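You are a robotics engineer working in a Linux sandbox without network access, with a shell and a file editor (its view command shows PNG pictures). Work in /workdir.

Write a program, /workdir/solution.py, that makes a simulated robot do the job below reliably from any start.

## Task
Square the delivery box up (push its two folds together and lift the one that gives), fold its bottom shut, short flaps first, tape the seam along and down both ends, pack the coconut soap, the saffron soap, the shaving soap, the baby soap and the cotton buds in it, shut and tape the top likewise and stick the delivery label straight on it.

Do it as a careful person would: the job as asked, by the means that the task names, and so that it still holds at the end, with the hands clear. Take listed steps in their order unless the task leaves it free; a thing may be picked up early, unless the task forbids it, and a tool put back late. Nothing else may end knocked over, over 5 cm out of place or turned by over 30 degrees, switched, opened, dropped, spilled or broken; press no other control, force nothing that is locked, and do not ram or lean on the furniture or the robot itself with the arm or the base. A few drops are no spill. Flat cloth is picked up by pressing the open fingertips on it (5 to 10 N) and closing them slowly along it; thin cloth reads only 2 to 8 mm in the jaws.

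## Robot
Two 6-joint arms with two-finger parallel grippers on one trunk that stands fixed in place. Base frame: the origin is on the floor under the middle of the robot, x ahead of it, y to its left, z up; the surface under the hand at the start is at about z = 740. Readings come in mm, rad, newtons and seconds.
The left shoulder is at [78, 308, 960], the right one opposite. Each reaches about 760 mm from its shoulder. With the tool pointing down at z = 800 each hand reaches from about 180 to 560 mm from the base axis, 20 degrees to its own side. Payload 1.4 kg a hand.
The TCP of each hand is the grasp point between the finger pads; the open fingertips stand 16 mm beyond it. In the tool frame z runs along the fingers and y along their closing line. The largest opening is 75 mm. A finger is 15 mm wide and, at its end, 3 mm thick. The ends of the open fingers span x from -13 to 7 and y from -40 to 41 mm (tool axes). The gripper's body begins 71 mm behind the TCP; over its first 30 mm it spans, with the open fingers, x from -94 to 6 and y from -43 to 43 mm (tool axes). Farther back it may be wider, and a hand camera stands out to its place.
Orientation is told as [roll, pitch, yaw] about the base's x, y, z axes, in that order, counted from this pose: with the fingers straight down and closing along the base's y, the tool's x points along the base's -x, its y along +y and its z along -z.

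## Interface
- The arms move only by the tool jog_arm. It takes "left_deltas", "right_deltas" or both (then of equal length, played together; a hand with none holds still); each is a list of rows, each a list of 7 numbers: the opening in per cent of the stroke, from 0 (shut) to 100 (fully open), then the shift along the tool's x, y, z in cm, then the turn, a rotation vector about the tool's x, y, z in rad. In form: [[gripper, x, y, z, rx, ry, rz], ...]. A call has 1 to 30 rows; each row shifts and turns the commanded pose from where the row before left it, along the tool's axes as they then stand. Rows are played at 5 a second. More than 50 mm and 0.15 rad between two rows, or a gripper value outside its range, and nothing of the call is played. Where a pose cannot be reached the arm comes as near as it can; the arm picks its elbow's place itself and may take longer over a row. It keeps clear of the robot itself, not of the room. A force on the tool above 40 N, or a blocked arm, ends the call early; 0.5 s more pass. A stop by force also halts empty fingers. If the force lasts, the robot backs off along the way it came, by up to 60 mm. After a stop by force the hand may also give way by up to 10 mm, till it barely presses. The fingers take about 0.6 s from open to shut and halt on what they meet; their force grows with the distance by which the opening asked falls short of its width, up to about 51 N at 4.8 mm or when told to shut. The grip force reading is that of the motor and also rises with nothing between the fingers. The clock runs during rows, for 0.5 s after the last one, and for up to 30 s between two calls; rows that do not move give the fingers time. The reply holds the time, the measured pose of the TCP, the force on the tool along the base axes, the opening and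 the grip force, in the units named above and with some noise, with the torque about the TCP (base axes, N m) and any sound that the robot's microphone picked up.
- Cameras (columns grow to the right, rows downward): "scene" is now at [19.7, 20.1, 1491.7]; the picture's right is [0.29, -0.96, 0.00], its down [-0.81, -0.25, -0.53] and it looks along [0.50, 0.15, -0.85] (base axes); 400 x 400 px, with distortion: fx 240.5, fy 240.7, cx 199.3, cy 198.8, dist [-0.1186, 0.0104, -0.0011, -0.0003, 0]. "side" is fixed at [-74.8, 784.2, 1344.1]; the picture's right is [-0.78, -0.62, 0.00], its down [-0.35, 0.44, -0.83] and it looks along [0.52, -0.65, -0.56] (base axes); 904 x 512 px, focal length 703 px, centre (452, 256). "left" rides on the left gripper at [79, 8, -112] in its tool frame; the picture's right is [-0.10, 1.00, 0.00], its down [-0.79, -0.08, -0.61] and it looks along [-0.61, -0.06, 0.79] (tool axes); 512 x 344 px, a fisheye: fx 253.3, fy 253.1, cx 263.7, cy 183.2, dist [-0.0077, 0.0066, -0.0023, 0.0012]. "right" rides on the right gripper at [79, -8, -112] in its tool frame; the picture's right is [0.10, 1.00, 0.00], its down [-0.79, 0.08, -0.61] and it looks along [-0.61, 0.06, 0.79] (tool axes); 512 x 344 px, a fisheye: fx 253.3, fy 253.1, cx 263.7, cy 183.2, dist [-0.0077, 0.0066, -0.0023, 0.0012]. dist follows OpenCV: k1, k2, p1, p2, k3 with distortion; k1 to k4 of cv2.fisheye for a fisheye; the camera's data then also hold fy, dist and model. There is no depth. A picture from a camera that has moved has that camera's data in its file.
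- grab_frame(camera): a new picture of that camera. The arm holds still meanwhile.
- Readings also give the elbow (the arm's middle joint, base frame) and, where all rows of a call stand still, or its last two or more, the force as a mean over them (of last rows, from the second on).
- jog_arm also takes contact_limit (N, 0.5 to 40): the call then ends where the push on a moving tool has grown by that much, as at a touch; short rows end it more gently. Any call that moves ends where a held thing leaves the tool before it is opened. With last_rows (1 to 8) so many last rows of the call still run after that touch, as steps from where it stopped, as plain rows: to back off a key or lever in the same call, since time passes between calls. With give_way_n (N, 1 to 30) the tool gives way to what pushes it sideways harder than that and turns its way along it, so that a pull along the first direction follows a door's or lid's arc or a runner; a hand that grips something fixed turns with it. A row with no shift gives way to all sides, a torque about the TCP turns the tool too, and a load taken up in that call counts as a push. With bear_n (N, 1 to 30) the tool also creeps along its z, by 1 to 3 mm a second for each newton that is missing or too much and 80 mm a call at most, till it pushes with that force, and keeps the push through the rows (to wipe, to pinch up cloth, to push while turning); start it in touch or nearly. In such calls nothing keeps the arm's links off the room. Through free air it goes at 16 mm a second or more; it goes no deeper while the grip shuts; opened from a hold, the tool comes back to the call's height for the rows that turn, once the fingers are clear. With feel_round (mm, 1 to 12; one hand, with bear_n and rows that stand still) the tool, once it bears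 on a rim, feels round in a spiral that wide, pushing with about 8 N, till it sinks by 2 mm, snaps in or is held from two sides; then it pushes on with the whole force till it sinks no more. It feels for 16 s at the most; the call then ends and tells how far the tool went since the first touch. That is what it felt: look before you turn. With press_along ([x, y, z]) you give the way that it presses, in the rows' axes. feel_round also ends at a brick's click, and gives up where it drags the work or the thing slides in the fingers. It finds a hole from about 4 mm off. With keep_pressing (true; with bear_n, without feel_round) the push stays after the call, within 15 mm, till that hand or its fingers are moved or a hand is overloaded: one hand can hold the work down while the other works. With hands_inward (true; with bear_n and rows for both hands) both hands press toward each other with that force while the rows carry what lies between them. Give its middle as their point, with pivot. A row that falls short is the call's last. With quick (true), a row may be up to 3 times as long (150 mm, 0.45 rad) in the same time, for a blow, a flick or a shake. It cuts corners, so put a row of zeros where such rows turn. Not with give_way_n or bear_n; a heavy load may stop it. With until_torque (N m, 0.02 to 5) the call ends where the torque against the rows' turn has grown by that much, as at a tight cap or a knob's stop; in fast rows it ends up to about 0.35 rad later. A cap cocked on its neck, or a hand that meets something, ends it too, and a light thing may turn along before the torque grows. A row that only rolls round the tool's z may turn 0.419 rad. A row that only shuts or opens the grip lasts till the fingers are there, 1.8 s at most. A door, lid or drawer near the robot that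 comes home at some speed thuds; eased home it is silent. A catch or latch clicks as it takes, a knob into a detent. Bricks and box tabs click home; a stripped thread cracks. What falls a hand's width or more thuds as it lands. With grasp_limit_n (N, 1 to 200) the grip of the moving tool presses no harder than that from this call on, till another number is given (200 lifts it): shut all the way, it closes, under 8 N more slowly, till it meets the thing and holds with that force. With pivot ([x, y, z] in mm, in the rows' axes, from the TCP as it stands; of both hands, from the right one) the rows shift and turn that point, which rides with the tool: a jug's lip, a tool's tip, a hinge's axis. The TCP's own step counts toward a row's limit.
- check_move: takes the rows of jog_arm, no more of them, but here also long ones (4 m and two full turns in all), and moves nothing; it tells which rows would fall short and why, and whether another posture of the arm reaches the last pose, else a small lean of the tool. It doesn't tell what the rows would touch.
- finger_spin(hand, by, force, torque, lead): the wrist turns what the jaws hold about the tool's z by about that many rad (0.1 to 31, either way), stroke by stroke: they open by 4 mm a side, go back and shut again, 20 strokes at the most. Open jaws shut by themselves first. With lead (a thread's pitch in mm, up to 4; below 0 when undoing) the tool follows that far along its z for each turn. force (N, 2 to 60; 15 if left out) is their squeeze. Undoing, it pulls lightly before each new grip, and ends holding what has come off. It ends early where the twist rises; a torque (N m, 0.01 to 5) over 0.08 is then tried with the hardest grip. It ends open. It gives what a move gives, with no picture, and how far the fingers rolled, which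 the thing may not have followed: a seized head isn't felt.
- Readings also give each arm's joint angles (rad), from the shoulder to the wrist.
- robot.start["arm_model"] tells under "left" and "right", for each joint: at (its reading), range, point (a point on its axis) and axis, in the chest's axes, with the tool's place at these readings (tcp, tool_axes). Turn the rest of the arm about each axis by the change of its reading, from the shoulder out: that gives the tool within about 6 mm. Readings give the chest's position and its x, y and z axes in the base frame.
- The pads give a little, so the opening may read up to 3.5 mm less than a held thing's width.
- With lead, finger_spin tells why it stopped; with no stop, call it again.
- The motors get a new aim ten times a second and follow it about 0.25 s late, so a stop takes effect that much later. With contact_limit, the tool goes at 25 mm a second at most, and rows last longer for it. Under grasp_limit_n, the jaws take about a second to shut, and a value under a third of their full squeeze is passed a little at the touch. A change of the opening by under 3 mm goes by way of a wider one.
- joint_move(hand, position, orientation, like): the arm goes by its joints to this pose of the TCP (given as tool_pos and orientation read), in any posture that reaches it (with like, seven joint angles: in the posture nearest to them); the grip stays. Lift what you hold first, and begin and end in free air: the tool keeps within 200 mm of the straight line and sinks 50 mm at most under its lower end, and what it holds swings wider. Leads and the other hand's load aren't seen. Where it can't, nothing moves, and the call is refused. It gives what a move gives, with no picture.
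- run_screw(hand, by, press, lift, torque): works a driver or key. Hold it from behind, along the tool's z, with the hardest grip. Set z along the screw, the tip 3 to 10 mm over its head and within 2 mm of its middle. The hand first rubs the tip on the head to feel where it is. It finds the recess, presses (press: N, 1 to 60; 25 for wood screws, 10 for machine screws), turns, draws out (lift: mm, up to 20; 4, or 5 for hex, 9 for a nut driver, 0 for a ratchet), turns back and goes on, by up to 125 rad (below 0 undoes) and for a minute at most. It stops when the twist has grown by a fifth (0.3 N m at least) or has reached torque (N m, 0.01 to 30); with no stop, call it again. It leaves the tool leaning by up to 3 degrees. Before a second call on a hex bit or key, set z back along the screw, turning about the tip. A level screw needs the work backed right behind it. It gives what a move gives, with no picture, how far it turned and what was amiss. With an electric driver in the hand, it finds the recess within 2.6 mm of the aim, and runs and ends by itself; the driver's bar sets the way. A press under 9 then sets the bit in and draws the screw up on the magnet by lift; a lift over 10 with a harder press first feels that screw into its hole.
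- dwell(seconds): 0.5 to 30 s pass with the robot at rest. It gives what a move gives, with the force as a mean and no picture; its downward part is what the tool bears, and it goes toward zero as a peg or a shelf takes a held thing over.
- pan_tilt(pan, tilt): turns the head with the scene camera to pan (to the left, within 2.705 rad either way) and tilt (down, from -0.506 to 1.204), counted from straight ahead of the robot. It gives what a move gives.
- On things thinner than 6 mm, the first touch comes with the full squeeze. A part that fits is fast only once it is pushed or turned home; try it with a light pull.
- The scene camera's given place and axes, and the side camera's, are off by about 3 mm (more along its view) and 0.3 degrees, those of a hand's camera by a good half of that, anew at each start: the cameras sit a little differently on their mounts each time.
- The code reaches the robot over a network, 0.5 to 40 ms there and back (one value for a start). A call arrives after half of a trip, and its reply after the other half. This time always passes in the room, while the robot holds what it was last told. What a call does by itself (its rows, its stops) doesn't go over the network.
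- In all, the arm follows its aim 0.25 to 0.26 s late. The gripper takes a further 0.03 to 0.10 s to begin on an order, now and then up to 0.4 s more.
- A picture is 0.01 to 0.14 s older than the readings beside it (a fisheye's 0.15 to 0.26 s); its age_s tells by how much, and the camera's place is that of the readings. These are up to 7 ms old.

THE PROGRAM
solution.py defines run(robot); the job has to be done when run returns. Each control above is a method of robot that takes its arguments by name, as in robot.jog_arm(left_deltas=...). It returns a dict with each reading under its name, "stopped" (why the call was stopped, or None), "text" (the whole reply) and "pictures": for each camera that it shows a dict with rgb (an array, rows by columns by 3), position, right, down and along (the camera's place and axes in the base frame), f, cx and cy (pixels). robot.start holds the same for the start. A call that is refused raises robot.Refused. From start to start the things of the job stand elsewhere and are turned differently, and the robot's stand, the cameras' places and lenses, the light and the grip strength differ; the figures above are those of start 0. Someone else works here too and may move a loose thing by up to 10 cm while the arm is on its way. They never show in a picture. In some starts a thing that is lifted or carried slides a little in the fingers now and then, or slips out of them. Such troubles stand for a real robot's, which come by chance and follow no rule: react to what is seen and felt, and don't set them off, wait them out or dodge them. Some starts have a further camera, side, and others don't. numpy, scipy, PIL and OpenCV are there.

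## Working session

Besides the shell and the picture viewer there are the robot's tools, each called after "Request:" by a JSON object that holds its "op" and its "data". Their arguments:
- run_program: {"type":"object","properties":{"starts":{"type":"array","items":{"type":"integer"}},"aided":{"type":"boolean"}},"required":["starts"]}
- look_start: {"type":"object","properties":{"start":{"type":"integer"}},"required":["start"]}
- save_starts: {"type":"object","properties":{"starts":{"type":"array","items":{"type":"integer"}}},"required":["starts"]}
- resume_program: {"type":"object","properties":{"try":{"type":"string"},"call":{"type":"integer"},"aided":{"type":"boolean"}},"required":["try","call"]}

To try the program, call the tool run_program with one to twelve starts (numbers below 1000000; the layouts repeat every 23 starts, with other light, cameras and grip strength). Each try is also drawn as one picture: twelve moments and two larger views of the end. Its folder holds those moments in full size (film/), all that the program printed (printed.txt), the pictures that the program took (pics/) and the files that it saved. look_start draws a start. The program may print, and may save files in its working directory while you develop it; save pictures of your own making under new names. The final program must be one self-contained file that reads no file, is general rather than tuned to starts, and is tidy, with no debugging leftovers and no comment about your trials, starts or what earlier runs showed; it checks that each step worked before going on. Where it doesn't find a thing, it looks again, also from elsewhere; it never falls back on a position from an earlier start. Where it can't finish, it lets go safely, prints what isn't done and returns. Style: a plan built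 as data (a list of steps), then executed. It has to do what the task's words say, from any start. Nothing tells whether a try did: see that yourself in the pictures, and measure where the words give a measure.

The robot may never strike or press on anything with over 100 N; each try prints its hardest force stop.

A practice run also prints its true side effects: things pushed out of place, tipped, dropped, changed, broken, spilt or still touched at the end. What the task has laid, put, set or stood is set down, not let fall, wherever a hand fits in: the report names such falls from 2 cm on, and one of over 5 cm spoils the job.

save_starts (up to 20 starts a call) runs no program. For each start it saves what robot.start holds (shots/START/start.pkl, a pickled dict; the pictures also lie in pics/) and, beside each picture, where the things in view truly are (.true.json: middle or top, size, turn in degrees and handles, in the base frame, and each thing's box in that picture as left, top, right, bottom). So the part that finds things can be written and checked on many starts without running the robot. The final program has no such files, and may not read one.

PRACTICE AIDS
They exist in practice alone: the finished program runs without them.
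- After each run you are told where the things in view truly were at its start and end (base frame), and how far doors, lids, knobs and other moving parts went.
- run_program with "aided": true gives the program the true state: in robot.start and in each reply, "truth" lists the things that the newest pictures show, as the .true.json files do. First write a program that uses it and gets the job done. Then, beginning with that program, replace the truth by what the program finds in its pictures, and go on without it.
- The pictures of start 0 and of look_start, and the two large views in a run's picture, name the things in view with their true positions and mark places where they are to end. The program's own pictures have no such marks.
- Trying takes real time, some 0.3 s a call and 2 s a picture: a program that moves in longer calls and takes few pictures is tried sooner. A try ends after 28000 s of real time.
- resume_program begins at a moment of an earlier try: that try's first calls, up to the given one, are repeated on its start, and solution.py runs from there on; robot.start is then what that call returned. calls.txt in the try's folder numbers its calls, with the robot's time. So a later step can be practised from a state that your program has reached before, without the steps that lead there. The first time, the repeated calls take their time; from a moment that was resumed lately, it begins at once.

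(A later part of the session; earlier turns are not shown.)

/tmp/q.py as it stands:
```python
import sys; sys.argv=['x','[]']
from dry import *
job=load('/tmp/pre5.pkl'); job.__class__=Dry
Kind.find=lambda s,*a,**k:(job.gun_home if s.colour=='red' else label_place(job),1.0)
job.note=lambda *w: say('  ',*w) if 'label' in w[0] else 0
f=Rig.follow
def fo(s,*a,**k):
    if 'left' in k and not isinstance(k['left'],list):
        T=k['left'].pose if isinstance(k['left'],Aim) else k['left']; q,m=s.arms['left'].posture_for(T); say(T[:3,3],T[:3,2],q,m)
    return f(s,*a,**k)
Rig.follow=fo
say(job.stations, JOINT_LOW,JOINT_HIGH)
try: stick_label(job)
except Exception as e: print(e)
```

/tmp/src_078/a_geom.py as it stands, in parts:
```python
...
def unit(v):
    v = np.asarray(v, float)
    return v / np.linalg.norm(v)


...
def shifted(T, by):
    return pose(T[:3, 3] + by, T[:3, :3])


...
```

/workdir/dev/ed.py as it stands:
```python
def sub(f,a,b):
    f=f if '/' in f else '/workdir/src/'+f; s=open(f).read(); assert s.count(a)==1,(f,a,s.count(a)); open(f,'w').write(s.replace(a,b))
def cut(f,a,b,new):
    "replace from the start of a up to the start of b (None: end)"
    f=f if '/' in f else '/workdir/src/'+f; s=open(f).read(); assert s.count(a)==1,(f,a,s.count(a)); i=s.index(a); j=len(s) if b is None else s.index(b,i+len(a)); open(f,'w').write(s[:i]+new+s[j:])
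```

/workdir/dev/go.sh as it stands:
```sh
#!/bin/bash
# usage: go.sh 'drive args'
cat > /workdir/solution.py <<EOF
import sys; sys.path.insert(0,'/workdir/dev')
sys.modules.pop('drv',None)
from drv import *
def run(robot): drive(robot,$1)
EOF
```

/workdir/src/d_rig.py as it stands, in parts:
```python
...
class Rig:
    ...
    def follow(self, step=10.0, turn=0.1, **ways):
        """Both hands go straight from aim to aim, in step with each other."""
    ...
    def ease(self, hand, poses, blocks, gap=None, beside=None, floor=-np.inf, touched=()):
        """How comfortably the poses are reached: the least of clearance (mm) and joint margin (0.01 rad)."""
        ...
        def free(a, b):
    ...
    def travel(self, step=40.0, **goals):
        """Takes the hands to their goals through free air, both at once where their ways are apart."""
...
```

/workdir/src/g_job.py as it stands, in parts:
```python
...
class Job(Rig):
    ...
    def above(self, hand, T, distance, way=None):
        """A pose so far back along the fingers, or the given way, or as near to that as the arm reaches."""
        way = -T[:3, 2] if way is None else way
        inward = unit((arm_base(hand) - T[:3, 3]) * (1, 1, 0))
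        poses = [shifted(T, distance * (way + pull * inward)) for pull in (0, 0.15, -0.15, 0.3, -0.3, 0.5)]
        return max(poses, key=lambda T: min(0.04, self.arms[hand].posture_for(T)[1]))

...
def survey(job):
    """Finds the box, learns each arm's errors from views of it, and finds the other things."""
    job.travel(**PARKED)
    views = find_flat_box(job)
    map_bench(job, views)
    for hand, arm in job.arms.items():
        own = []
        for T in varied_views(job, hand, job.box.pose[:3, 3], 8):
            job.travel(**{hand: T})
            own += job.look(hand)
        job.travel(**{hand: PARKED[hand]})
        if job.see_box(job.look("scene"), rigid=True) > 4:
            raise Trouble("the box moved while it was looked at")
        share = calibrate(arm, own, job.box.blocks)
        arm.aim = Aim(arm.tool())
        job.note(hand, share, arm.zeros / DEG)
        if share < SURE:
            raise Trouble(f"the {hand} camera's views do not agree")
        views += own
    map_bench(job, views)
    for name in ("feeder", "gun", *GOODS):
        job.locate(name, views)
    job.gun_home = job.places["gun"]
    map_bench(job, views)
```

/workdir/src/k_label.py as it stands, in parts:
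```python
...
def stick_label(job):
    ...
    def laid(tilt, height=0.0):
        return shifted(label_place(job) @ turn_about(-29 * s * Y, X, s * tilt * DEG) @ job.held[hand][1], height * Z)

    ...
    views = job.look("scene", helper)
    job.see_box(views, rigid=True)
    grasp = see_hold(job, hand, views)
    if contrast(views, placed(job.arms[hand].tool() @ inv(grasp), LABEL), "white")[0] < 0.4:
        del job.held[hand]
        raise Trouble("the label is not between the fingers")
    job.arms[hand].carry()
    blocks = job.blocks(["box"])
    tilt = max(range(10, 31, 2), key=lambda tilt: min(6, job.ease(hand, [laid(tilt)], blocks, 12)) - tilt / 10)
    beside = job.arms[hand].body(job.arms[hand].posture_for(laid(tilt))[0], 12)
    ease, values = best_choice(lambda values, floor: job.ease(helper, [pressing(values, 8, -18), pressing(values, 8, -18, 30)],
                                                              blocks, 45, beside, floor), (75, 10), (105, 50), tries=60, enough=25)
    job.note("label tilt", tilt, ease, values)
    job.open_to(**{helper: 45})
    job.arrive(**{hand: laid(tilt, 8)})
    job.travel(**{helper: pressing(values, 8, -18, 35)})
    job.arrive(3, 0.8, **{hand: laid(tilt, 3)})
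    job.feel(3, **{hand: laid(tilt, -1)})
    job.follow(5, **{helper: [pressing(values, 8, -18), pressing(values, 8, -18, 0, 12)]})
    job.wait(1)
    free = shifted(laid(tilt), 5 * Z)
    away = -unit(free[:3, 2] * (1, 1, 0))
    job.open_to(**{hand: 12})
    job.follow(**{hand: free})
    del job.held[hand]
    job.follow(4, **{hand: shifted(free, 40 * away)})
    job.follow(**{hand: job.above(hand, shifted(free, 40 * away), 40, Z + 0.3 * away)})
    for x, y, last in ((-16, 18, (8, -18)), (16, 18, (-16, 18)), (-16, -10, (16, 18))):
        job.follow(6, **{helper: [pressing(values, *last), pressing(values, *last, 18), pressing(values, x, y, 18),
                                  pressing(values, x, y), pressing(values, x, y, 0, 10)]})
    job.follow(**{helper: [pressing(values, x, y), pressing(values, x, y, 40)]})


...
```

```bash
cd /workdir; dev/py - <<'E'
from ed import *
sub('k_label.py','job.follow(**{hand: job.above(hand, shifted(free, 40 * away), 40, Z + 0.3 * away)})','job.travel(**{hand: PARKED[hand]})')
sub('k_label.py','''    tilt = max(range(10, 31, 2), key=lambda tilt: min(6, job.ease(hand, [laid(tilt)], blocks, 12)) - tilt / 10)
''','''    away = -unit(laid(0)[:3, 2] * (1, 1, 0))
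    tilt = max(range(10, 31, 2),
               key=lambda tilt: min(6, job.ease(hand, [laid(tilt), shifted(laid(tilt), 40 * away)], blocks, 12)) - tilt / 10)
''')
sub('k_label.py','''    away = -unit(free[:3, 2] * (1, 1, 0))
''','')
E
dev/py /tmp/q.py | tail -6; dev/go.sh "keep=True,tries=4"
```

```text
   label tilt 12 27 [99 47]
[366 195 865] [0.03 -0.98 -0.21] [0.17 0.82 1.8 1.1 -1.3 0.60] 0.22
[366 195 860] [0.03 -0.98 -0.21] [0.17 0.84 1.8 1.1 -1.3 0.60] 0.22
[366 195 856] [0.03 -0.98 -0.21] [0.17 0.85 1.8 1.1 -1.3 0.60] 0.22
[366 195 862] [0.03 -0.98 -0.21] [0.17 0.83 1.8 1.1 -1.3 0.60] 0.22
[365 235 862] [0.03 -0.98 -0.21] [0.28 0.93 1.6 1.4 -1.2 0.89] 0.09
```

Request:
{"op": "run_program", "data": {"starts": [1,2,3,5,6,13], "aided": true}}

```text
start 1: the program ran to its end; ended at 1593 s after 980 calls; force stops 0; side effects: none; picture: runs/081_start1/film.png
truly, at the start (base frame, mm): coconut soap middle [384.0, 319.0, 766.0], turned 113.0 degrees; delivery box inside top [399.0, 158.0, 813.0], turned -103.0 degrees; saffron soap middle [418.0, 403.0, 766.0], turned -161.0 degrees; shaving soap middle [573.0, 329.0, 760.0], turned 111.0 degrees; baby soap middle [315.0, 277.0, 764.0], turned 85.0 degrees; cotton buds middle [610.0, 434.0, 762.0], turned -81.0 degrees; delivery label middle [422.0, -207.0, 815.0], turned -84.0 degrees; delivery box back bottom flap middle [327.0, 31.0, 751.0], turned to 0.0 degrees (shut 90.0, open 0.0); delivery box right bottom flap middle [324.0, 1.0, 744.0], turned to -0.0 degrees (shut 90.0, open 0.0); delivery box back wall middle [411.0, 11.0, 751.0], turned to 178.0 degrees (shut 90.0, open 0.0); delivery box left bottom flap middle [369.0, 196.0, 748.0], turned to 0.0 degrees (shut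 90.0, open 0.0); delivery box right wall middle [404.0, -18.0, 744.0], turned to 2.0 degrees (shut 90.0, open 0.0); delivery box front bottom flap middle [358.0, 167.0, 742.0], turned to 0.0 degrees (shut 90.0, open 0.0); delivery box left wall middle [449.0, 177.0, 748.0], turned to 2.0 degrees (shut 90.0, open 0.0); delivery box back top flap middle [495.0, -8.0, 751.0], turned to 0.0 degrees (shut 90.0, open 0.0); display hook middle [402.0, 492.0, 751.0], turned -87.0 degrees
truly, at the end (base frame, mm): delivery box middle [429.0, 183.0, 792.0], turned -1.0 degrees; coconut soap middle [374.0, 57.0, 773.0], turned 179.0 degrees; delivery box inside top [428.0, 111.0, 748.0], turned -1.0 degrees; saffron soap middle [379.0, 160.0, 773.0], turned -179.0 degrees; shaving soap middle [473.0, 136.0, 767.0], turned 179.0 degrees; baby soap middle [378.0, 108.0, 771.0], turned 178.0 degrees; cotton buds middle [479.0, 84.0, 769.0], turned 178.0 degrees; delivery label middle [432.0, 153.0, 845.0], turned -89.0 degrees; pink face cloth middle [431.0, -471.0, 760.0], its own corners [[365.0, -403.0, 748.0], [356.0, -530.0, 744.0], [508.0, -547.0, 745.0], [509.0, -369.0, 743.0]], 33% lying open; display hook middle [402.0, 492.0, 751.0], turned -87.0 degrees; display hook middle [402.0, 553.0, 751.0], turned -92.0 degrees; display hook middle [402.0, 609.0, 751.0], turned -88.0 degrees; red price ticket middle [515.0, 485.0, 755.0], turned -87.0 degrees; thumb nut middle [515.0, 555.0, 747.0], turned -90.0 degrees; thumb nut middle [515.0, 610.0, 747.0], turned -90.0 degrees; cross bar middle [340.0, 810.0, 752.0], turned -89.0 degrees
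truly, parts that move: delivery box back bottom flap turns from 90 (shut) to 0 (open) degrees: 0 at the start, 0 to 90.4 on the way, 90 at the end; delivery box right bottom flap turns from 90 (shut) to 0 (open) degrees: -0 at the start, -0 to 141.6 on the way, 89.7 at the end; delivery box back wall turns from 90 (shut) to 0 (open) degrees: 178 at the start, 45 to 178 on the way, 90.7 at the end; delivery box left bottom flap turns from 90 (shut) to 0 (open) degrees: 0 at the start, 0 to 144.4 on the way, 89.7 at the end; delivery box right wall turns from 90 (shut) to 0 (open) degrees: 2 at the start, 2 to 135 on the way, 89.3 at the end; delivery box front bottom flap turns from 90 (shut) to 0 (open) degrees: 0 at the start, -2.2 to 90.3 on the way, 90 at the end; delivery box left wall turns from 90 (shut) to 0 (open) degrees: 2 at the start, 2 to 135 on the way, 89.3 at the end; delivery box back top flap turns from 90 (shut) to 0 (open) degrees: 0 at the start, -1.5 to 90.3 on the way, 89.9 at the end
done 980 1592

start 2: the program ran to its end; ended at 422 s after 306 calls; force stops 0; side effects: order carton right is still touched; order carton left is still touched; picture: runs/081_start2/film.png
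truly, at the start (base frame, mm): delivery box middle [360.0, 50.0, 742.0], turned -90.0 degrees; coconut soap middle [253.0, 331.0, 766.0], turned -146.0 degrees; delivery box inside top [315.0, 50.0, 813.0], turned -90.0 degrees; saffron soap middle [289.0, 202.0, 766.0], turned -11.0 degrees; shaving soap middle [432.0, 225.0, 760.0], turned -2.0 degrees; baby soap middle [539.0, 99.0, 764.0], turned -176.0 degrees; cotton buds middle [503.0, 281.0, 762.0], turned -71.0 degrees; delivery label middle [263.0, -285.0, 815.0], turned -90.0 degrees; delivery box back bottom flap middle [274.0, -90.0, 751.0], turned to 0.0 degrees (shut 90.0, open 0.0); delivery box back wall middle [360.0, -90.0, 751.0], turned to 178.0 degrees (shut 90.0, open 0.0); delivery box front bottom flap middle [274.0, 50.0, 742.0], turned to 0.0 degrees (shut 90.0, open 0.0); delivery box left bottom flap middle [278.0, 80.0, 748.0], turned to 0.0 degrees (shut 90.0, open 0.0); delivery box left wall middle [360.0, 80.0, 748.0], turned to 2.0 degrees (shut 90.0, open 0.0); delivery box back top flap middle [446.0, -90.0, 751.0], turned to 0.0 degrees (shut 90.0, open 0.0); label feeder middle [301.0, -285.0, 777.0], turned -90.0 degrees; delivery box front top flap middle [446.0, 50.0, 742.0], turned to 0.0 degrees (shut 90.0, open 0.0)
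truly, at the end (base frame, mm): delivery box middle [344.0, 101.0, 777.0], turned -88.0 degrees; coconut soap middle [253.0, 331.0, 766.0], turned -146.0 degrees; delivery box inside top [300.0, 112.0, 848.0], turned -88.0 degrees; saffron soap middle [267.0, 258.0, 766.0], turned 19.0 degrees; shaving soap middle [349.0, 331.0, 760.0], turned 64.0 degrees; baby soap middle [244.0, 430.0, 764.0], turned 126.0 degrees; cotton buds middle [503.0, 281.0, 762.0], turned -71.0 degrees; delivery label middle [263.0, -285.0, 815.0], turned -90.0 degrees; delivery box left wall middle [344.0, 132.0, 778.0], turned to 2.0 degrees (shut 90.0, open 0.0); delivery box right wall middle [349.0, -66.0, 808.0], turned to 2.0 degrees (shut 90.0, open 0.0); delivery box left bottom flap middle [261.0, 130.0, 779.0], turned to 0.2 degrees (shut 90.0, open 0.0); delivery box back wall middle [348.0, -35.0, 809.0], turned to 178.0 degrees (shut 90.0, open 0.0); delivery box left top flap middle [426.0, 134.0, 777.0], turned to -0.0 degrees (shut 90.0, open 0.0); delivery box right bottom flap middle [267.0, -68.0, 809.0], turned to 0.1 degrees (shut 90.0, open 0.0); delivery box front bottom flap middle [258.0, 99.0, 778.0], turned to 0.2 degrees (shut 90.0, open 0.0); delivery box front top flap middle [431.0, 103.0, 776.0], turned to 0.1 degrees (shut 90.0, open 0.0)
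truly, parts that move: delivery box back bottom flap turns from 90 (shut) to 0 (open) degrees: 0 at the start, 0 to 0.4 on the way, 0.3 at the end; delivery box back wall turns from 90 (shut) to 0 (open) degrees: 178 at the start, 178 to 178 on the way, 178 at the end; delivery box front bottom flap turns from 90 (shut) to 0 (open) degrees: 0 at the start, 0 to 0.2 on the way, 0.2 at the end; delivery box left bottom flap turns from 90 (shut) to 0 (open) degrees: 0 at the start, 0 to 0.2 on the way, 0.2 at the end; delivery box left wall turns from 90 (shut) to 0 (open) degrees: 2 at the start, 2 to 2 on the way, 2 at the end; delivery box back top flap turns from 90 (shut) to 0 (open) degrees: 0 at the start, 0 to 0.5 on the way, 0.5 at the end; delivery box front top flap turns from 90 (shut) to 0 (open) degrees: 0 at the start, 0 to 0.5 on the way, 0.1 at the end; delivery box left top flap turns from 90 (shut) to 0 (open) degrees: 0 at the start, -0.4 to 0 on the way, -0 at the end
FAILED step 3 call 306:

start 3: the program ran to its end; ended at 458 s after 326 calls; force stops 0; side effects: order carton right is still touched; order carton left is still touched; picture: runs/081_start3/film.png
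truly, at the start (base frame, mm): delivery box middle [456.0, 154.0, 742.0], turned -72.0 degrees; coconut soap middle [397.0, 326.0, 766.0], turned 149.0 degrees; delivery box inside top [414.0, 140.0, 814.0], turned -72.0 degrees; saffron soap middle [521.0, 324.0, 766.0], turned -137.0 degrees; shaving soap middle [620.0, 418.0, 760.0], turned 144.0 degrees; baby soap middle [467.0, 402.0, 764.0], turned -5.0 degrees; cotton buds middle [623.0, 218.0, 762.0], turned -128.0 degrees; delivery label middle [390.0, -182.0, 815.0], turned -75.0 degrees; delivery box back bottom flap middle [418.0, -6.0, 750.0], turned to 0.0 degrees (shut 90.0, open 0.0); delivery box front bottom flap middle [374.0, 127.0, 742.0], turned to 0.0 degrees (shut 90.0, open 0.0); delivery box left bottom flap middle [368.0, 157.0, 748.0], turned to 0.0 degrees (shut 90.0, open 0.0); delivery box left wall middle [447.0, 183.0, 748.0], turned to 2.0 degrees (shut 90.0, open 0.0); display hook middle [402.0, 492.0, 751.0], turned -87.0 degrees; label feeder middle [427.0, -172.0, 777.0], turned -75.0 degrees; delivery box back wall middle [500.0, 21.0, 750.0], turned to 178.0 degrees (shut 90.0, open 0.0); delivery box left top flap middle [525.0, 208.0, 748.0], turned to 0.0 degrees (shut 90.0, open 0.0)
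truly, at the end (base frame, mm): coconut soap middle [358.0, 409.0, 766.0], turned -104.0 degrees; delivery box inside top [360.0, 237.0, 847.0], turned -88.0 degrees; saffron soap middle [558.0, 341.0, 766.0], turned 80.0 degrees; shaving soap middle [620.0, 418.0, 760.0], turned 144.0 degrees; baby soap middle [449.0, 445.0, 764.0], turned 15.0 degrees; cotton buds middle [623.0, 218.0, 762.0], turned -128.0 degrees; delivery label middle [390.0, -182.0, 815.0], turned -75.0 degrees; delivery box left wall middle [404.0, 258.0, 778.0], turned to 2.0 degrees (shut 90.0, open 0.0); delivery box right wall middle [410.0, 59.0, 806.0], turned to 2.0 degrees (shut 90.0, open 0.0); delivery box left top flap middle [487.0, 260.0, 779.0], turned to 0.3 degrees (shut 90.0, open 0.0); delivery box back wall middle [409.0, 90.0, 808.0], turned to 178.0 degrees (shut 90.0, open 0.0); delivery box left bottom flap middle [322.0, 255.0, 777.0], turned to 0.1 degrees (shut 90.0, open 0.0); delivery box right top flap middle [492.0, 62.0, 807.0], turned to -0.0 degrees (shut 90.0, open 0.0); delivery box right bottom flap middle [327.0, 57.0, 805.0], turned to 0.0 degrees (shut 90.0, open 0.0); delivery box front top flap middle [492.0, 230.0, 778.0], turned to 0.1 degrees (shut 90.0, open 0.0); delivery box front bottom flap middle [319.0, 225.0, 776.0], turned to 0.2 degrees (shut 90.0, open 0.0)
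truly, parts that move: delivery box back bottom flap turns from 90 (shut) to 0 (open) degrees: 0 at the start, 0 to 0.2 on the way, 0.2 at the end; delivery box front bottom flap turns from 90 (shut) to 0 (open) degrees: 0 at the start, 0 to 0.2 on the way, 0.2 at the end; delivery box left bottom flap turns from 90 (shut) to 0 (open) degrees: 0 at the start, 0 to 0.2 on the way, 0.1 at the end; delivery box left wall turns from 90 (shut) to 0 (open) degrees: 2 at the start, 2 to 2 on the way, 2 at the end; delivery box back wall turns from 90 (shut) to 0 (open) degrees: 178 at the start, 178 to 178 on the way, 178 at the end; delivery box left top flap turns from 90 (shut) to 0 (open) degrees: 0 at the start, 0 to 0.4 on the way, 0.3 at the end; delivery box right wall turns from 90 (shut) to 0 (open) degrees: 2 at the start, 2 to 2 on the way, 2 at the end; delivery box back top flap turns from 90 (shut) to 0 (open) degrees: 0 at the start, 0 to 0.5 on the way, 0.5 at the end
FAILED step 3 call 326:

start 5: the program ran to its end; ended at 438 s after 312 calls; force stops 0; side effects: order carton right is still touched; order carton is still touched; order carton left is still touched; picture: runs/081_start5/film.png
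truly, at the start (base frame, mm): delivery box middle [307.0, 164.0, 742.0], turned -93.0 degrees; coconut soap middle [260.0, 342.0, 766.0], turned 88.0 degrees; delivery box inside top [262.0, 166.0, 813.0], turned -93.0 degrees; saffron soap middle [519.0, 413.0, 766.0], turned -18.0 degrees; shaving soap middle [389.0, 353.0, 760.0], turned 97.0 degrees; baby soap middle [497.0, 189.0, 764.0], turned 84.0 degrees; cotton buds middle [505.0, 324.0, 762.0], turned 47.0 degrees; delivery label middle [219.0, -145.0, 815.0], turned -89.0 degrees; delivery box back wall middle [300.0, 24.0, 751.0], turned to 178.0 degrees (shut 90.0, open 0.0); delivery box back bottom flap middle [214.0, 28.0, 751.0], turned to 0.0 degrees (shut 90.0, open 0.0); display hook middle [302.0, 492.0, 751.0], turned -87.0 degrees; delivery box back top flap middle [387.0, 20.0, 751.0], turned to 0.0 degrees (shut 90.0, open 0.0); delivery box front bottom flap middle [220.0, 168.0, 742.0], turned to 0.0 degrees (shut 90.0, open 0.0); delivery box left wall middle [308.0, 194.0, 748.0], turned to 2.0 degrees (shut 90.0, open 0.0); delivery box left bottom flap middle [226.0, 198.0, 748.0], turned to 0.0 degrees (shut 90.0, open 0.0); red price ticket middle [415.0, 485.0, 755.0], turned -87.0 degrees
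truly, at the end (base frame, mm): delivery box middle [342.0, 166.0, 776.0], turned -89.0 degrees; coconut soap middle [298.0, 316.0, 766.0], turned -131.0 degrees; delivery box inside top [297.0, 175.0, 847.0], turned -89.0 degrees; saffron soap middle [519.0, 413.0, 766.0], turned -18.0 degrees; shaving soap middle [408.0, 399.0, 760.0], turned -146.0 degrees; baby soap middle [307.0, 436.0, 764.0], turned -99.0 degrees; cotton buds middle [505.0, 324.0, 762.0], turned 47.0 degrees; delivery label middle [219.0, -145.0, 815.0], turned -89.0 degrees; delivery box left wall middle [341.0, 197.0, 778.0], turned to 2.0 degrees (shut 90.0, open 0.0); delivery box right wall middle [346.0, -2.0, 802.0], turned to 2.0 degrees (shut 90.0, open 0.0); delivery box left bottom flap middle [259.0, 195.0, 777.0], turned to 0.3 degrees (shut 90.0, open 0.0); delivery box back wall middle [345.0, 29.0, 804.0], turned to 178.0 degrees (shut 90.0, open 0.0); delivery box left top flap middle [424.0, 199.0, 779.0], turned to -0.4 degrees (shut 90.0, open 0.0); delivery box right bottom flap middle [264.0, -4.0, 802.0], turned to -0.0 degrees (shut 90.0, open 0.0); label feeder middle [257.0, -144.0, 777.0], turned -89.0 degrees; delivery box front bottom flap middle [256.0, 164.0, 776.0], turned to 0.1 degrees (shut 90.0, open 0.0)
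truly, parts that move: delivery box back wall turns from 90 (shut) to 0 (open) degrees: 178 at the start, 178 to 178 on the way, 178 at the end; delivery box back bottom flap turns from 90 (shut) to 0 (open) degrees: 0 at the start, 0 to 0.6 on the way, 0.4 at the end; delivery box back top flap turns from 90 (shut) to 0 (open) degrees: 0 at the start, 0 to 0.4 on the way, 0.4 at the end; delivery box front bottom flap turns from 90 (shut) to 0 (open) degrees: 0 at the start, 0 to 0.2 on the way, 0.1 at the end; delivery box left wall turns from 90 (shut) to 0 (open) degrees: 2 at the start, 2 to 2 on the way, 2 at the end; delivery box left bottom flap turns from 90 (shut) to 0 (open) degrees: 0 at the start, 0 to 0.3 on the way, 0.3 at the end; delivery box front top flap turns from 90 (shut) to 0 (open) degrees: 0 at the start, 0 to 0.7 on the way, 0.5 at the end; delivery box left top flap turns from 90 (shut) to 0 (open) degrees: 0 at the start, -0.6 to 0.1 on the way, -0.4 at the end
FAILED step 3 call 312:

start 6: the program ran to its end; ended at 388 s after 280 calls; force stops 0; side effects: none; picture: runs/081_start6/film.png
truly, at the start (base frame, mm): delivery box middle [465.0, 90.0, 742.0], turned -86.0 degrees; coconut soap middle [461.0, 246.0, 766.0], turned 20.0 degrees; delivery box inside top [420.0, 87.0, 813.0], turned -86.0 degrees; saffron soap middle [621.0, 308.0, 766.0], turned 115.0 degrees; shaving soap middle [473.0, 329.0, 760.0], turned 120.0 degrees; baby soap middle [661.0, 202.0, 764.0], turned -60.0 degrees; cotton buds middle [734.0, 313.0, 762.0], turned 89.0 degrees; delivery label middle [538.0, -210.0, 815.0], turned -96.0 degrees; delivery box back bottom flap middle [388.0, -55.0, 751.0], turned to 0.0 degrees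 (shut 90.0, open 0.0); delivery box front bottom flap middle [379.0, 84.0, 742.0], turned to 0.0 degrees (shut 90.0, open 0.0); delivery box left bottom flap middle [381.0, 114.0, 748.0], turned to 0.0 degrees (shut 90.0, open 0.0); delivery box back wall middle [474.0, -50.0, 751.0], turned to 178.0 degrees (shut 90.0, open 0.0); delivery box left wall middle [463.0, 120.0, 748.0], turned to 2.0 degrees (shut 90.0, open 0.0); delivery box back top flap middle [560.0, -44.0, 751.0], turned to 0.0 degrees (shut 90.0, open 0.0); delivery box left top flap middle [545.0, 125.0, 748.0], turned to 0.0 degrees (shut 90.0, open 0.0); delivery box front top flap middle [551.0, 95.0, 742.0], turned to 0.0 degrees (shut 90.0, open 0.0)
truly, at the end (base frame, mm): delivery box middle [524.0, 153.0, 742.0], turned -106.0 degrees; coconut soap middle [513.0, 386.0, 766.0], turned -58.0 degrees; delivery box inside top [481.0, 165.0, 813.0], turned -106.0 degrees; saffron soap middle [621.0, 308.0, 766.0], turned 115.0 degrees; shaving soap middle [463.0, 329.0, 760.0], turned 78.0 degrees; baby soap middle [435.0, 481.0, 764.0], turned 96.0 degrees; cotton buds middle [734.0, 313.0, 762.0], turned 89.0 degrees; delivery label middle [538.0, -210.0, 815.0], turned -96.0 degrees; delivery box right wall middle [477.0, -11.0, 744.0], turned to 2.0 degrees (shut 90.0, open 0.0); delivery box left wall middle [532.0, 182.0, 748.0], turned to 2.0 degrees (shut 90.0, open 0.0); delivery box back wall middle [485.0, 18.0, 751.0], turned to 178.0 degrees (shut 90.0, open 0.0); delivery box right bottom flap middle [398.0, 12.0, 744.0], turned to 0.0 degrees (shut 90.0, open 0.0); delivery box left bottom flap middle [453.0, 204.0, 748.0], turned to 0.0 degrees (shut 90.0, open 0.0);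 delivery box left top flap middle [611.0, 159.0, 748.0], turned to 0.0 degrees (shut 90.0, open 0.0); delivery box back bottom flap middle [402.0, 42.0, 750.0], turned to 0.2 degrees (shut 90.0, open 0.0); delivery box front bottom flap middle [441.0, 176.0, 742.0], turned to 0.1 degrees (shut 90.0, open 0.0)
truly, parts that move: delivery box back bottom flap turns from 90 (shut) to 0 (open) degrees: 0 at the start, 0 to 0.2 on the way, 0.2 at the end; delivery box front bottom flap turns from 90 (shut) to 0 (open) degrees: 0 at the start, 0 to 0.1 on the way, 0.1 at the end; delivery box left bottom flap turns from 90 (shut) to 0 (open) degrees: 0 at the start, 0 to 0 on the way, 0 at the end; delivery box back wall turns from 90 (shut) to 0 (open) degrees: 178 at the start, 178 to 178 on the way, 178 at the end; delivery box left wall turns from 90 (shut) to 0 (open) degrees: 2 at the start, 2 to 2 on the way, 2 at the end; delivery box back top flap turns from 90 (shut) to 0 (open) degrees: 0 at the start, 0 to 0.2 on the way, 0.1 at the end; delivery box left top flap turns from 90 (shut) to 0 (open) degrees: 0 at the start, 0 to 0 on the way, 0 at the end; delivery box front top flap turns from 90 (shut) to 0 (open) degrees: 0 at the start, 0 to 0.2 on the way, 0.2 at the end
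FAILED step 3 call 280:

start 13: the program ran to its end; ended at 374 s after 276 calls; force stops 0; side effects: order carton right is still touched; order carton is still touched; order carton left is still touched; picture: runs/081_start13/film.png
truly, at the start (base frame, mm): delivery box middle [468.0, 129.0, 742.0], turned -84.0 degrees; coconut soap middle [473.0, 356.0, 766.0], turned 163.0 degrees; delivery box inside top [424.0, 124.0, 813.0], turned -84.0 degrees; saffron soap middle [639.0, 263.0, 766.0], turned -99.0 degrees; shaving soap middle [709.0, 292.0, 760.0], turned -136.0 degrees; baby soap middle [624.0, 160.0, 764.0], turned 101.0 degrees; cotton buds middle [710.0, 372.0, 762.0], turned 177.0 degrees; delivery label middle [503.0, -238.0, 815.0], turned -115.0 degrees; delivery box left bottom flap middle [383.0, 151.0, 748.0], turned to 0.0 degrees (shut 90.0, open 0.0); delivery box back bottom flap middle [396.0, -19.0, 751.0], turned to 0.0 degrees (shut 90.0, open 0.0); delivery box right bottom flap middle [403.0, -49.0, 744.0], turned to -0.0 degrees (shut 90.0, open 0.0); delivery box left wall middle [465.0, 159.0, 748.0], turned to 2.0 degrees (shut 90.0, open 0.0); delivery box front bottom flap middle [382.0, 120.0, 742.0], turned to 0.0 degrees (shut 90.0, open 0.0); display hook middle [502.0, 442.0, 751.0], turned -87.0 degrees; delivery box back wall middle [482.0, -10.0, 751.0], turned to 178.0 degrees (shut 90.0, open 0.0); delivery box left top flap middle [547.0, 167.0, 748.0], turned to 0.0 degrees (shut 90.0, open 0.0)
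truly, at the end (base frame, mm): coconut soap middle [517.0, 378.0, 766.0], turned 127.0 degrees; delivery box inside top [414.0, 162.0, 849.0], turned -90.0 degrees; saffron soap middle [639.0, 263.0, 766.0], turned -99.0 degrees; shaving soap middle [709.0, 292.0, 760.0], turned -136.0 degrees; baby soap middle [426.0, 413.0, 764.0], turned 92.0 degrees; cotton buds middle [710.0, 372.0, 762.0], turned 177.0 degrees; delivery label middle [503.0, -238.0, 815.0], turned -115.0 degrees; delivery box left wall middle [459.0, 181.0, 780.0], turned to 2.0 degrees (shut 90.0, open 0.0); delivery box right wall middle [458.0, -17.0, 807.0], turned to 2.0 degrees (shut 90.0, open 0.0); delivery box left bottom flap middle [377.0, 182.0, 779.0], turned to -0.1 degrees (shut 90.0, open 0.0); delivery box back wall middle [458.0, 14.0, 809.0], turned to 178.0 degrees (shut 90.0, open 0.0); delivery box left top flap middle [542.0, 181.0, 781.0], turned to 0.0 degrees (shut 90.0, open 0.0); delivery box right top flap middle [541.0, -17.0, 808.0], turned to 0.1 degrees (shut 90.0, open 0.0); delivery box right bottom flap middle [376.0, -17.0, 806.0], turned to -0.0 degrees (shut 90.0, open 0.0); delivery box front bottom flap middle [373.0, 151.0, 778.0], turned to 0.3 degrees (shut 90.0, open 0.0); delivery box front top flap middle [545.0, 150.0, 779.0], turned to 0.3 degrees (shut 90.0, open 0.0)
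truly, parts that move: delivery box left bottom flap turns from 90 (shut) to 0 (open) degrees: 0 at the start, -0.3 to 0.1 on the way, -0.1 at the end; delivery box back bottom flap turns from 90 (shut) to 0 (open) degrees: 0 at the start, 0 to 0.7 on the way, 0.5 at the end; delivery box right bottom flap turns from 90 (shut) to 0 (open) degrees: -0 at the start, -0.2 to 0.2 on the way, -0 at the end; delivery box left wall turns from 90 (shut) to 0 (open) degrees: 2 at the start, 2 to 2 on the way, 2 at the end; delivery box front bottom flap turns from 90 (shut) to 0 (open) degrees: 0 at the start, 0 to 0.7 on the way, 0.3 at the end; delivery box back wall turns from 90 (shut) to 0 (open) degrees: 178 at the start, 178 to 178 on the way, 178 at the end; delivery box left top flap turns from 90 (shut) to 0 (open) degrees: 0 at the start, -0.1 to 0.2 on the way, 0 at the end; delivery box right wall turns from 90 (shut) to 0 (open) degrees: 2 at the start, 2 to 2 on the way, 2 at the end
FAILED step 3 call 276:
```

```bash
cd /workdir; sed -n 1,150p src/h_box.py
```

```text
from g_job import *

# ----------------------------------------------------------------------------------------------
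# Squaring, moving and turning the box
# ----------------------------------------------------------------------------------------------

SQUARE = 90 * DEG
# The angle in the folds, the front wall's slope (both in degrees), the squeeze, and the height above the bench.
OPENING = ((10, 0, 21, 0), (20, 0, 19, 0), (30, 2, 14, 0), (45, 7, 9, 0), (60, 15, 7, 0), (75, 25, 5, 0),
           (90, 35, 4, 0), (105, 45, 4, 0), (120, 56, 4, 0), (138, 69, 6, 0))
LAYING_DOWN = ((130, 60, 3, 11), (122, 45, 2, 11), (115, 30, 1.5, 9), (108, 16, 1, 5), (100, 5, 1, 3), (95, 0, 0.5, 3),
               (90, 0, 0, 3))
USUAL_HOLD = (10, 25, 71, 58, -1, 56, 48, -1)


def both(ways):
    """Turns a list of aims by hand into a list of aims for each hand."""
    return {hand: [way[hand] for way in ways] for hand in ways[0]}


def at_folds(F, pitch, corner, slope, squeeze=0.0, lift=0.0, out=0.0):
    """Aims that put the shut fingertips at the two folds of the box, which lies round the x axis of F."""
    left = LENGTH * vec(0, math.cos(slope * DEG), math.sin(slope * DEG))
    right = WIDTH * vec(0, -math.cos((corner - slope) * DEG), math.sin((corner - slope) * DEG))
    foot = vec(0, -(left + right)[1] / 2, TABLE - F[2, 3] + 2.5 + lift + 7 * math.sin(pitch))
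    aims = {}
    for (hand, s), fold in zip(SIDE.items(), (left, right)):
        tilt = np.interp(fold[2] + corner / 3, (30, 150), (15, 45)) * DEG
        R = rot(X, -s * tilt) @ aimed(0, max(pitch, np.interp(fold[2], (100, 200), (0, 0.2))))
        aims[hand] = tip_at(apply(F, foot + fold + s * out * Y), F[:3, :3] @ R, F[:3, :3] @ unit(right - left) * s * squeeze)
    return aims


def squaring_pitch(job, F):
    """The least forward lean of the hands with which they reach the folds all the way."""
    for pitch in np.arange(0, 31, 5) * DEG:
        ways = [at_folds(F, pitch, *stage) for stage in (OPENING[0], OPENING[-1], LAYING_DOWN[-1])]
        if all(job.arms[hand].posture_for(aim.pose)[1] > 0.15 for way in ways for hand, aim in way.items()):
            break
    return pitch


def slide_flat_box(job, goal):
    """Presses on the flat box with both hands and slides it to the goal."""
    def pressing(values, F, height=0.0, force=0.0):
        return {hand: tip_at(apply(F, (x, y * s, TABLE - F[2, 3] + 13 + height)), F[:3, :3] @ aimed(0, lean * DEG), -force * Z)
                for (hand, s), (x, y, lean) in zip(SIDE.items(), np.reshape(values, (2, 3)))}

    def score(values, floor):
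        ways = both([pressing(values, F, 25) for F in (start, goal)])
        return min(job.ease(hand, aims, job.blocks(["box"]), 40, floor=floor) for hand, aims in ways.items())

    for _ in range(4):
        start = job.box.frame()
        goal = pose((*goal[:2, 3], start[2, 3]), goal[:3, :3])
        if max(vec(*apart(start, goal)) / (8, 3 * DEG)) < 1:
            return
        values = best_choice(score, (-45, 85, 0) * 2, (45, 140, 40) * 2, [(0, 115, 10) * 2], 200, 20)[1]
        job.open_to(left=40, right=40)
        job.travel(**pressing(values, start, 25))
        job.follow(6, **both([pressing(values, start), pressing(values, start, 0, 6)]))
        job.follow(8, 0.04, **both([pressing(values, blend(start, goal, s), 0, 6) for s in (0.25, 0.5, 0.75, 1)]))
        job.feel(**pressing(values, goal, 0, 6))
        job.follow(**both([pressing(values, goal), pressing(values, goal, 30)]))
        job.put_box(job.box.changed(goal @ inv(start)))
        job.see_box(rigid=True)
    raise Trouble("the flat box does not slide")


def square_up(job, goal):
    """Pushes the two folds together, bends them well past square so that they stay, and lays the tube down."""
    F = job.box.frame()
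    pitch, corner = squaring_pitch(job, F), job.box.corner / DEG if job.box.corner > 5 * DEG else 0.6

    def aims(*stage, out=0.0):
        found = at_folds(F, pitch, *stage, out=out)
        return {hand: Aim(shifted(aim.pose, Z * errors[hand]), aim.push) for hand, aim in found.items()}

    def held_apart():
        """How much farther apart the fingertips are than they should be."""
        tips, wanted = zip(*((arm.tip(), apply(arm.aim.pose, TIP)) for arm in job.arms.values()))
        return math.dist(*tips) - math.dist(*wanted)

    errors = dict.fromkeys(SIDE, 0.0)
    job.open_to(left=0, right=0)
    job.travel(**aims(corner, 0, 0, 25, out=11))
    if corner < 10:
        touching = {hand: Aim(shifted(aim.pose, Z * (TABLE + 7 * math.sin(pitch) - apply(aim.pose, TIP)[2])), -5 * Z)
                    for hand, aim in aims(corner, 0, out=11).items()}
        job.follow(5, **touching)
        errors = {hand: np.clip((job.arms[hand].tip() - apply(aim.pose, TIP))[2], -4, 4) for hand, aim in touching.items()}
        job.note("bench", errors)
    for out in (11, 2):
        job.arrive(4, **aims(corner, 0, out=out))
    job.feel(4, **aims(corner, 0, out=-5))
    for squeeze in (2, 5, 10) if corner < 30 else (2,):
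        job.feel(4, **aims(corner, 0, squeeze, out=-4))
        job.note("squeeze", pitch / DEG, squeeze, [-arm.shortfall() for arm in job.arms.values()], [arm.push() for arm in job.arms.values()])
    for angle, slope, squeeze, lift in [stage for stage in OPENING[:-1] if stage[0] > corner]:
        for more in (0, 3, 6, 9, 12):
            job.follow(8, 0.04, **aims(angle, slope, min(25, squeeze + more), lift))
            job.note("opened", angle, held_apart(), job.arms["left"].push(), job.arms["right"].push())
            if held_apart() < 6:
                break
        if not -30 < held_apart() < 14:
            raise Trouble("the folds did not give")
    job.follow(8, 0.04, **aims(*OPENING[-1]))
    job.wait(20)
    job.follow(8, 0.04, **aims(*OPENING[-1][:3], 12))
    F = flat_pose(*goal[:2, 3], heading(goal[:3, 0]), F[2, 3])
    pitch = squaring_pitch(job, F)
    job.follow(8, 0.04, **aims(*OPENING[-1][:3], 12))
    job.follow(8, 0.04, **both([aims(*stage) for stage in LAYING_DOWN] + [aims(90, 0, 0, 12, out=25)]))
    job.put_box(Box(F @ LYING, SQUARE))


def at_walls(values, T, half_width, squeeze=0.0):
    """Aims for the open fingertips on a box's sides; values are the spot (x, z) and each hand's pitch, tilt and roll."""
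    aims = {}
    for (hand, s), (pitch, tilt, roll) in zip(SIDE.items(), (values[2:5], values[5:])):
        R = rot(Y, -pitch * DEG) @ rot(X, -s * tilt * DEG) @ aimed(0, 0, math.copysign(SQUARE, roll))
        spot = vec(values[0], s * (half_width + 7 * math.cos(tilt * DEG)), values[1])
        aims[hand] = tip_at(apply(T, spot), T[:3, :3] @ R, -s * squeeze * T[:3, 1])
    return aims


def tip_forward(job, goal):
    """Holds the box between both hands and rolls it a quarter turn away from the robot, onto the goal."""
    box, blocks = job.box, job.blocks(["box"])
    F = box.frame()
    spots = apply(inv(F), corners(box.blocks))
    start, half = F @ pose((spots.min(0) + spots.max(0)) / 2), np.ptp(spots, axis=0) / 2
    wall = min((LENGTH / 2, WIDTH / 2), key=lambda inner: abs(inner - half[1])) + CARD
    end = flat_pose(*goal[:2, 3], wrap(heading(goal[:3, 0]), SQUARE)) @ pose(R=rot(Y, SQUARE))

    def midway(share, lift=0.0):
        T = blend(start, end, share)
        return shifted(T, Z * (TABLE + lift - corners([(T, half)])[:, 2].min()))

    def holding(values, T, out=0.0, squeeze=0.0):
        return at_walls(values, T, wall + out, squeeze)

    def score(values, floor):
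        worst = 25
        for T, out in stages:
            for hand, aim in holding(values, T, out).items():
                if worst > floor:
                    worst = min(worst, job.ease(hand, [aim], blocks, STROKE, None, floor, [(T, half)]))
        return worst - np.hypot(*values[:2]) / 10
```

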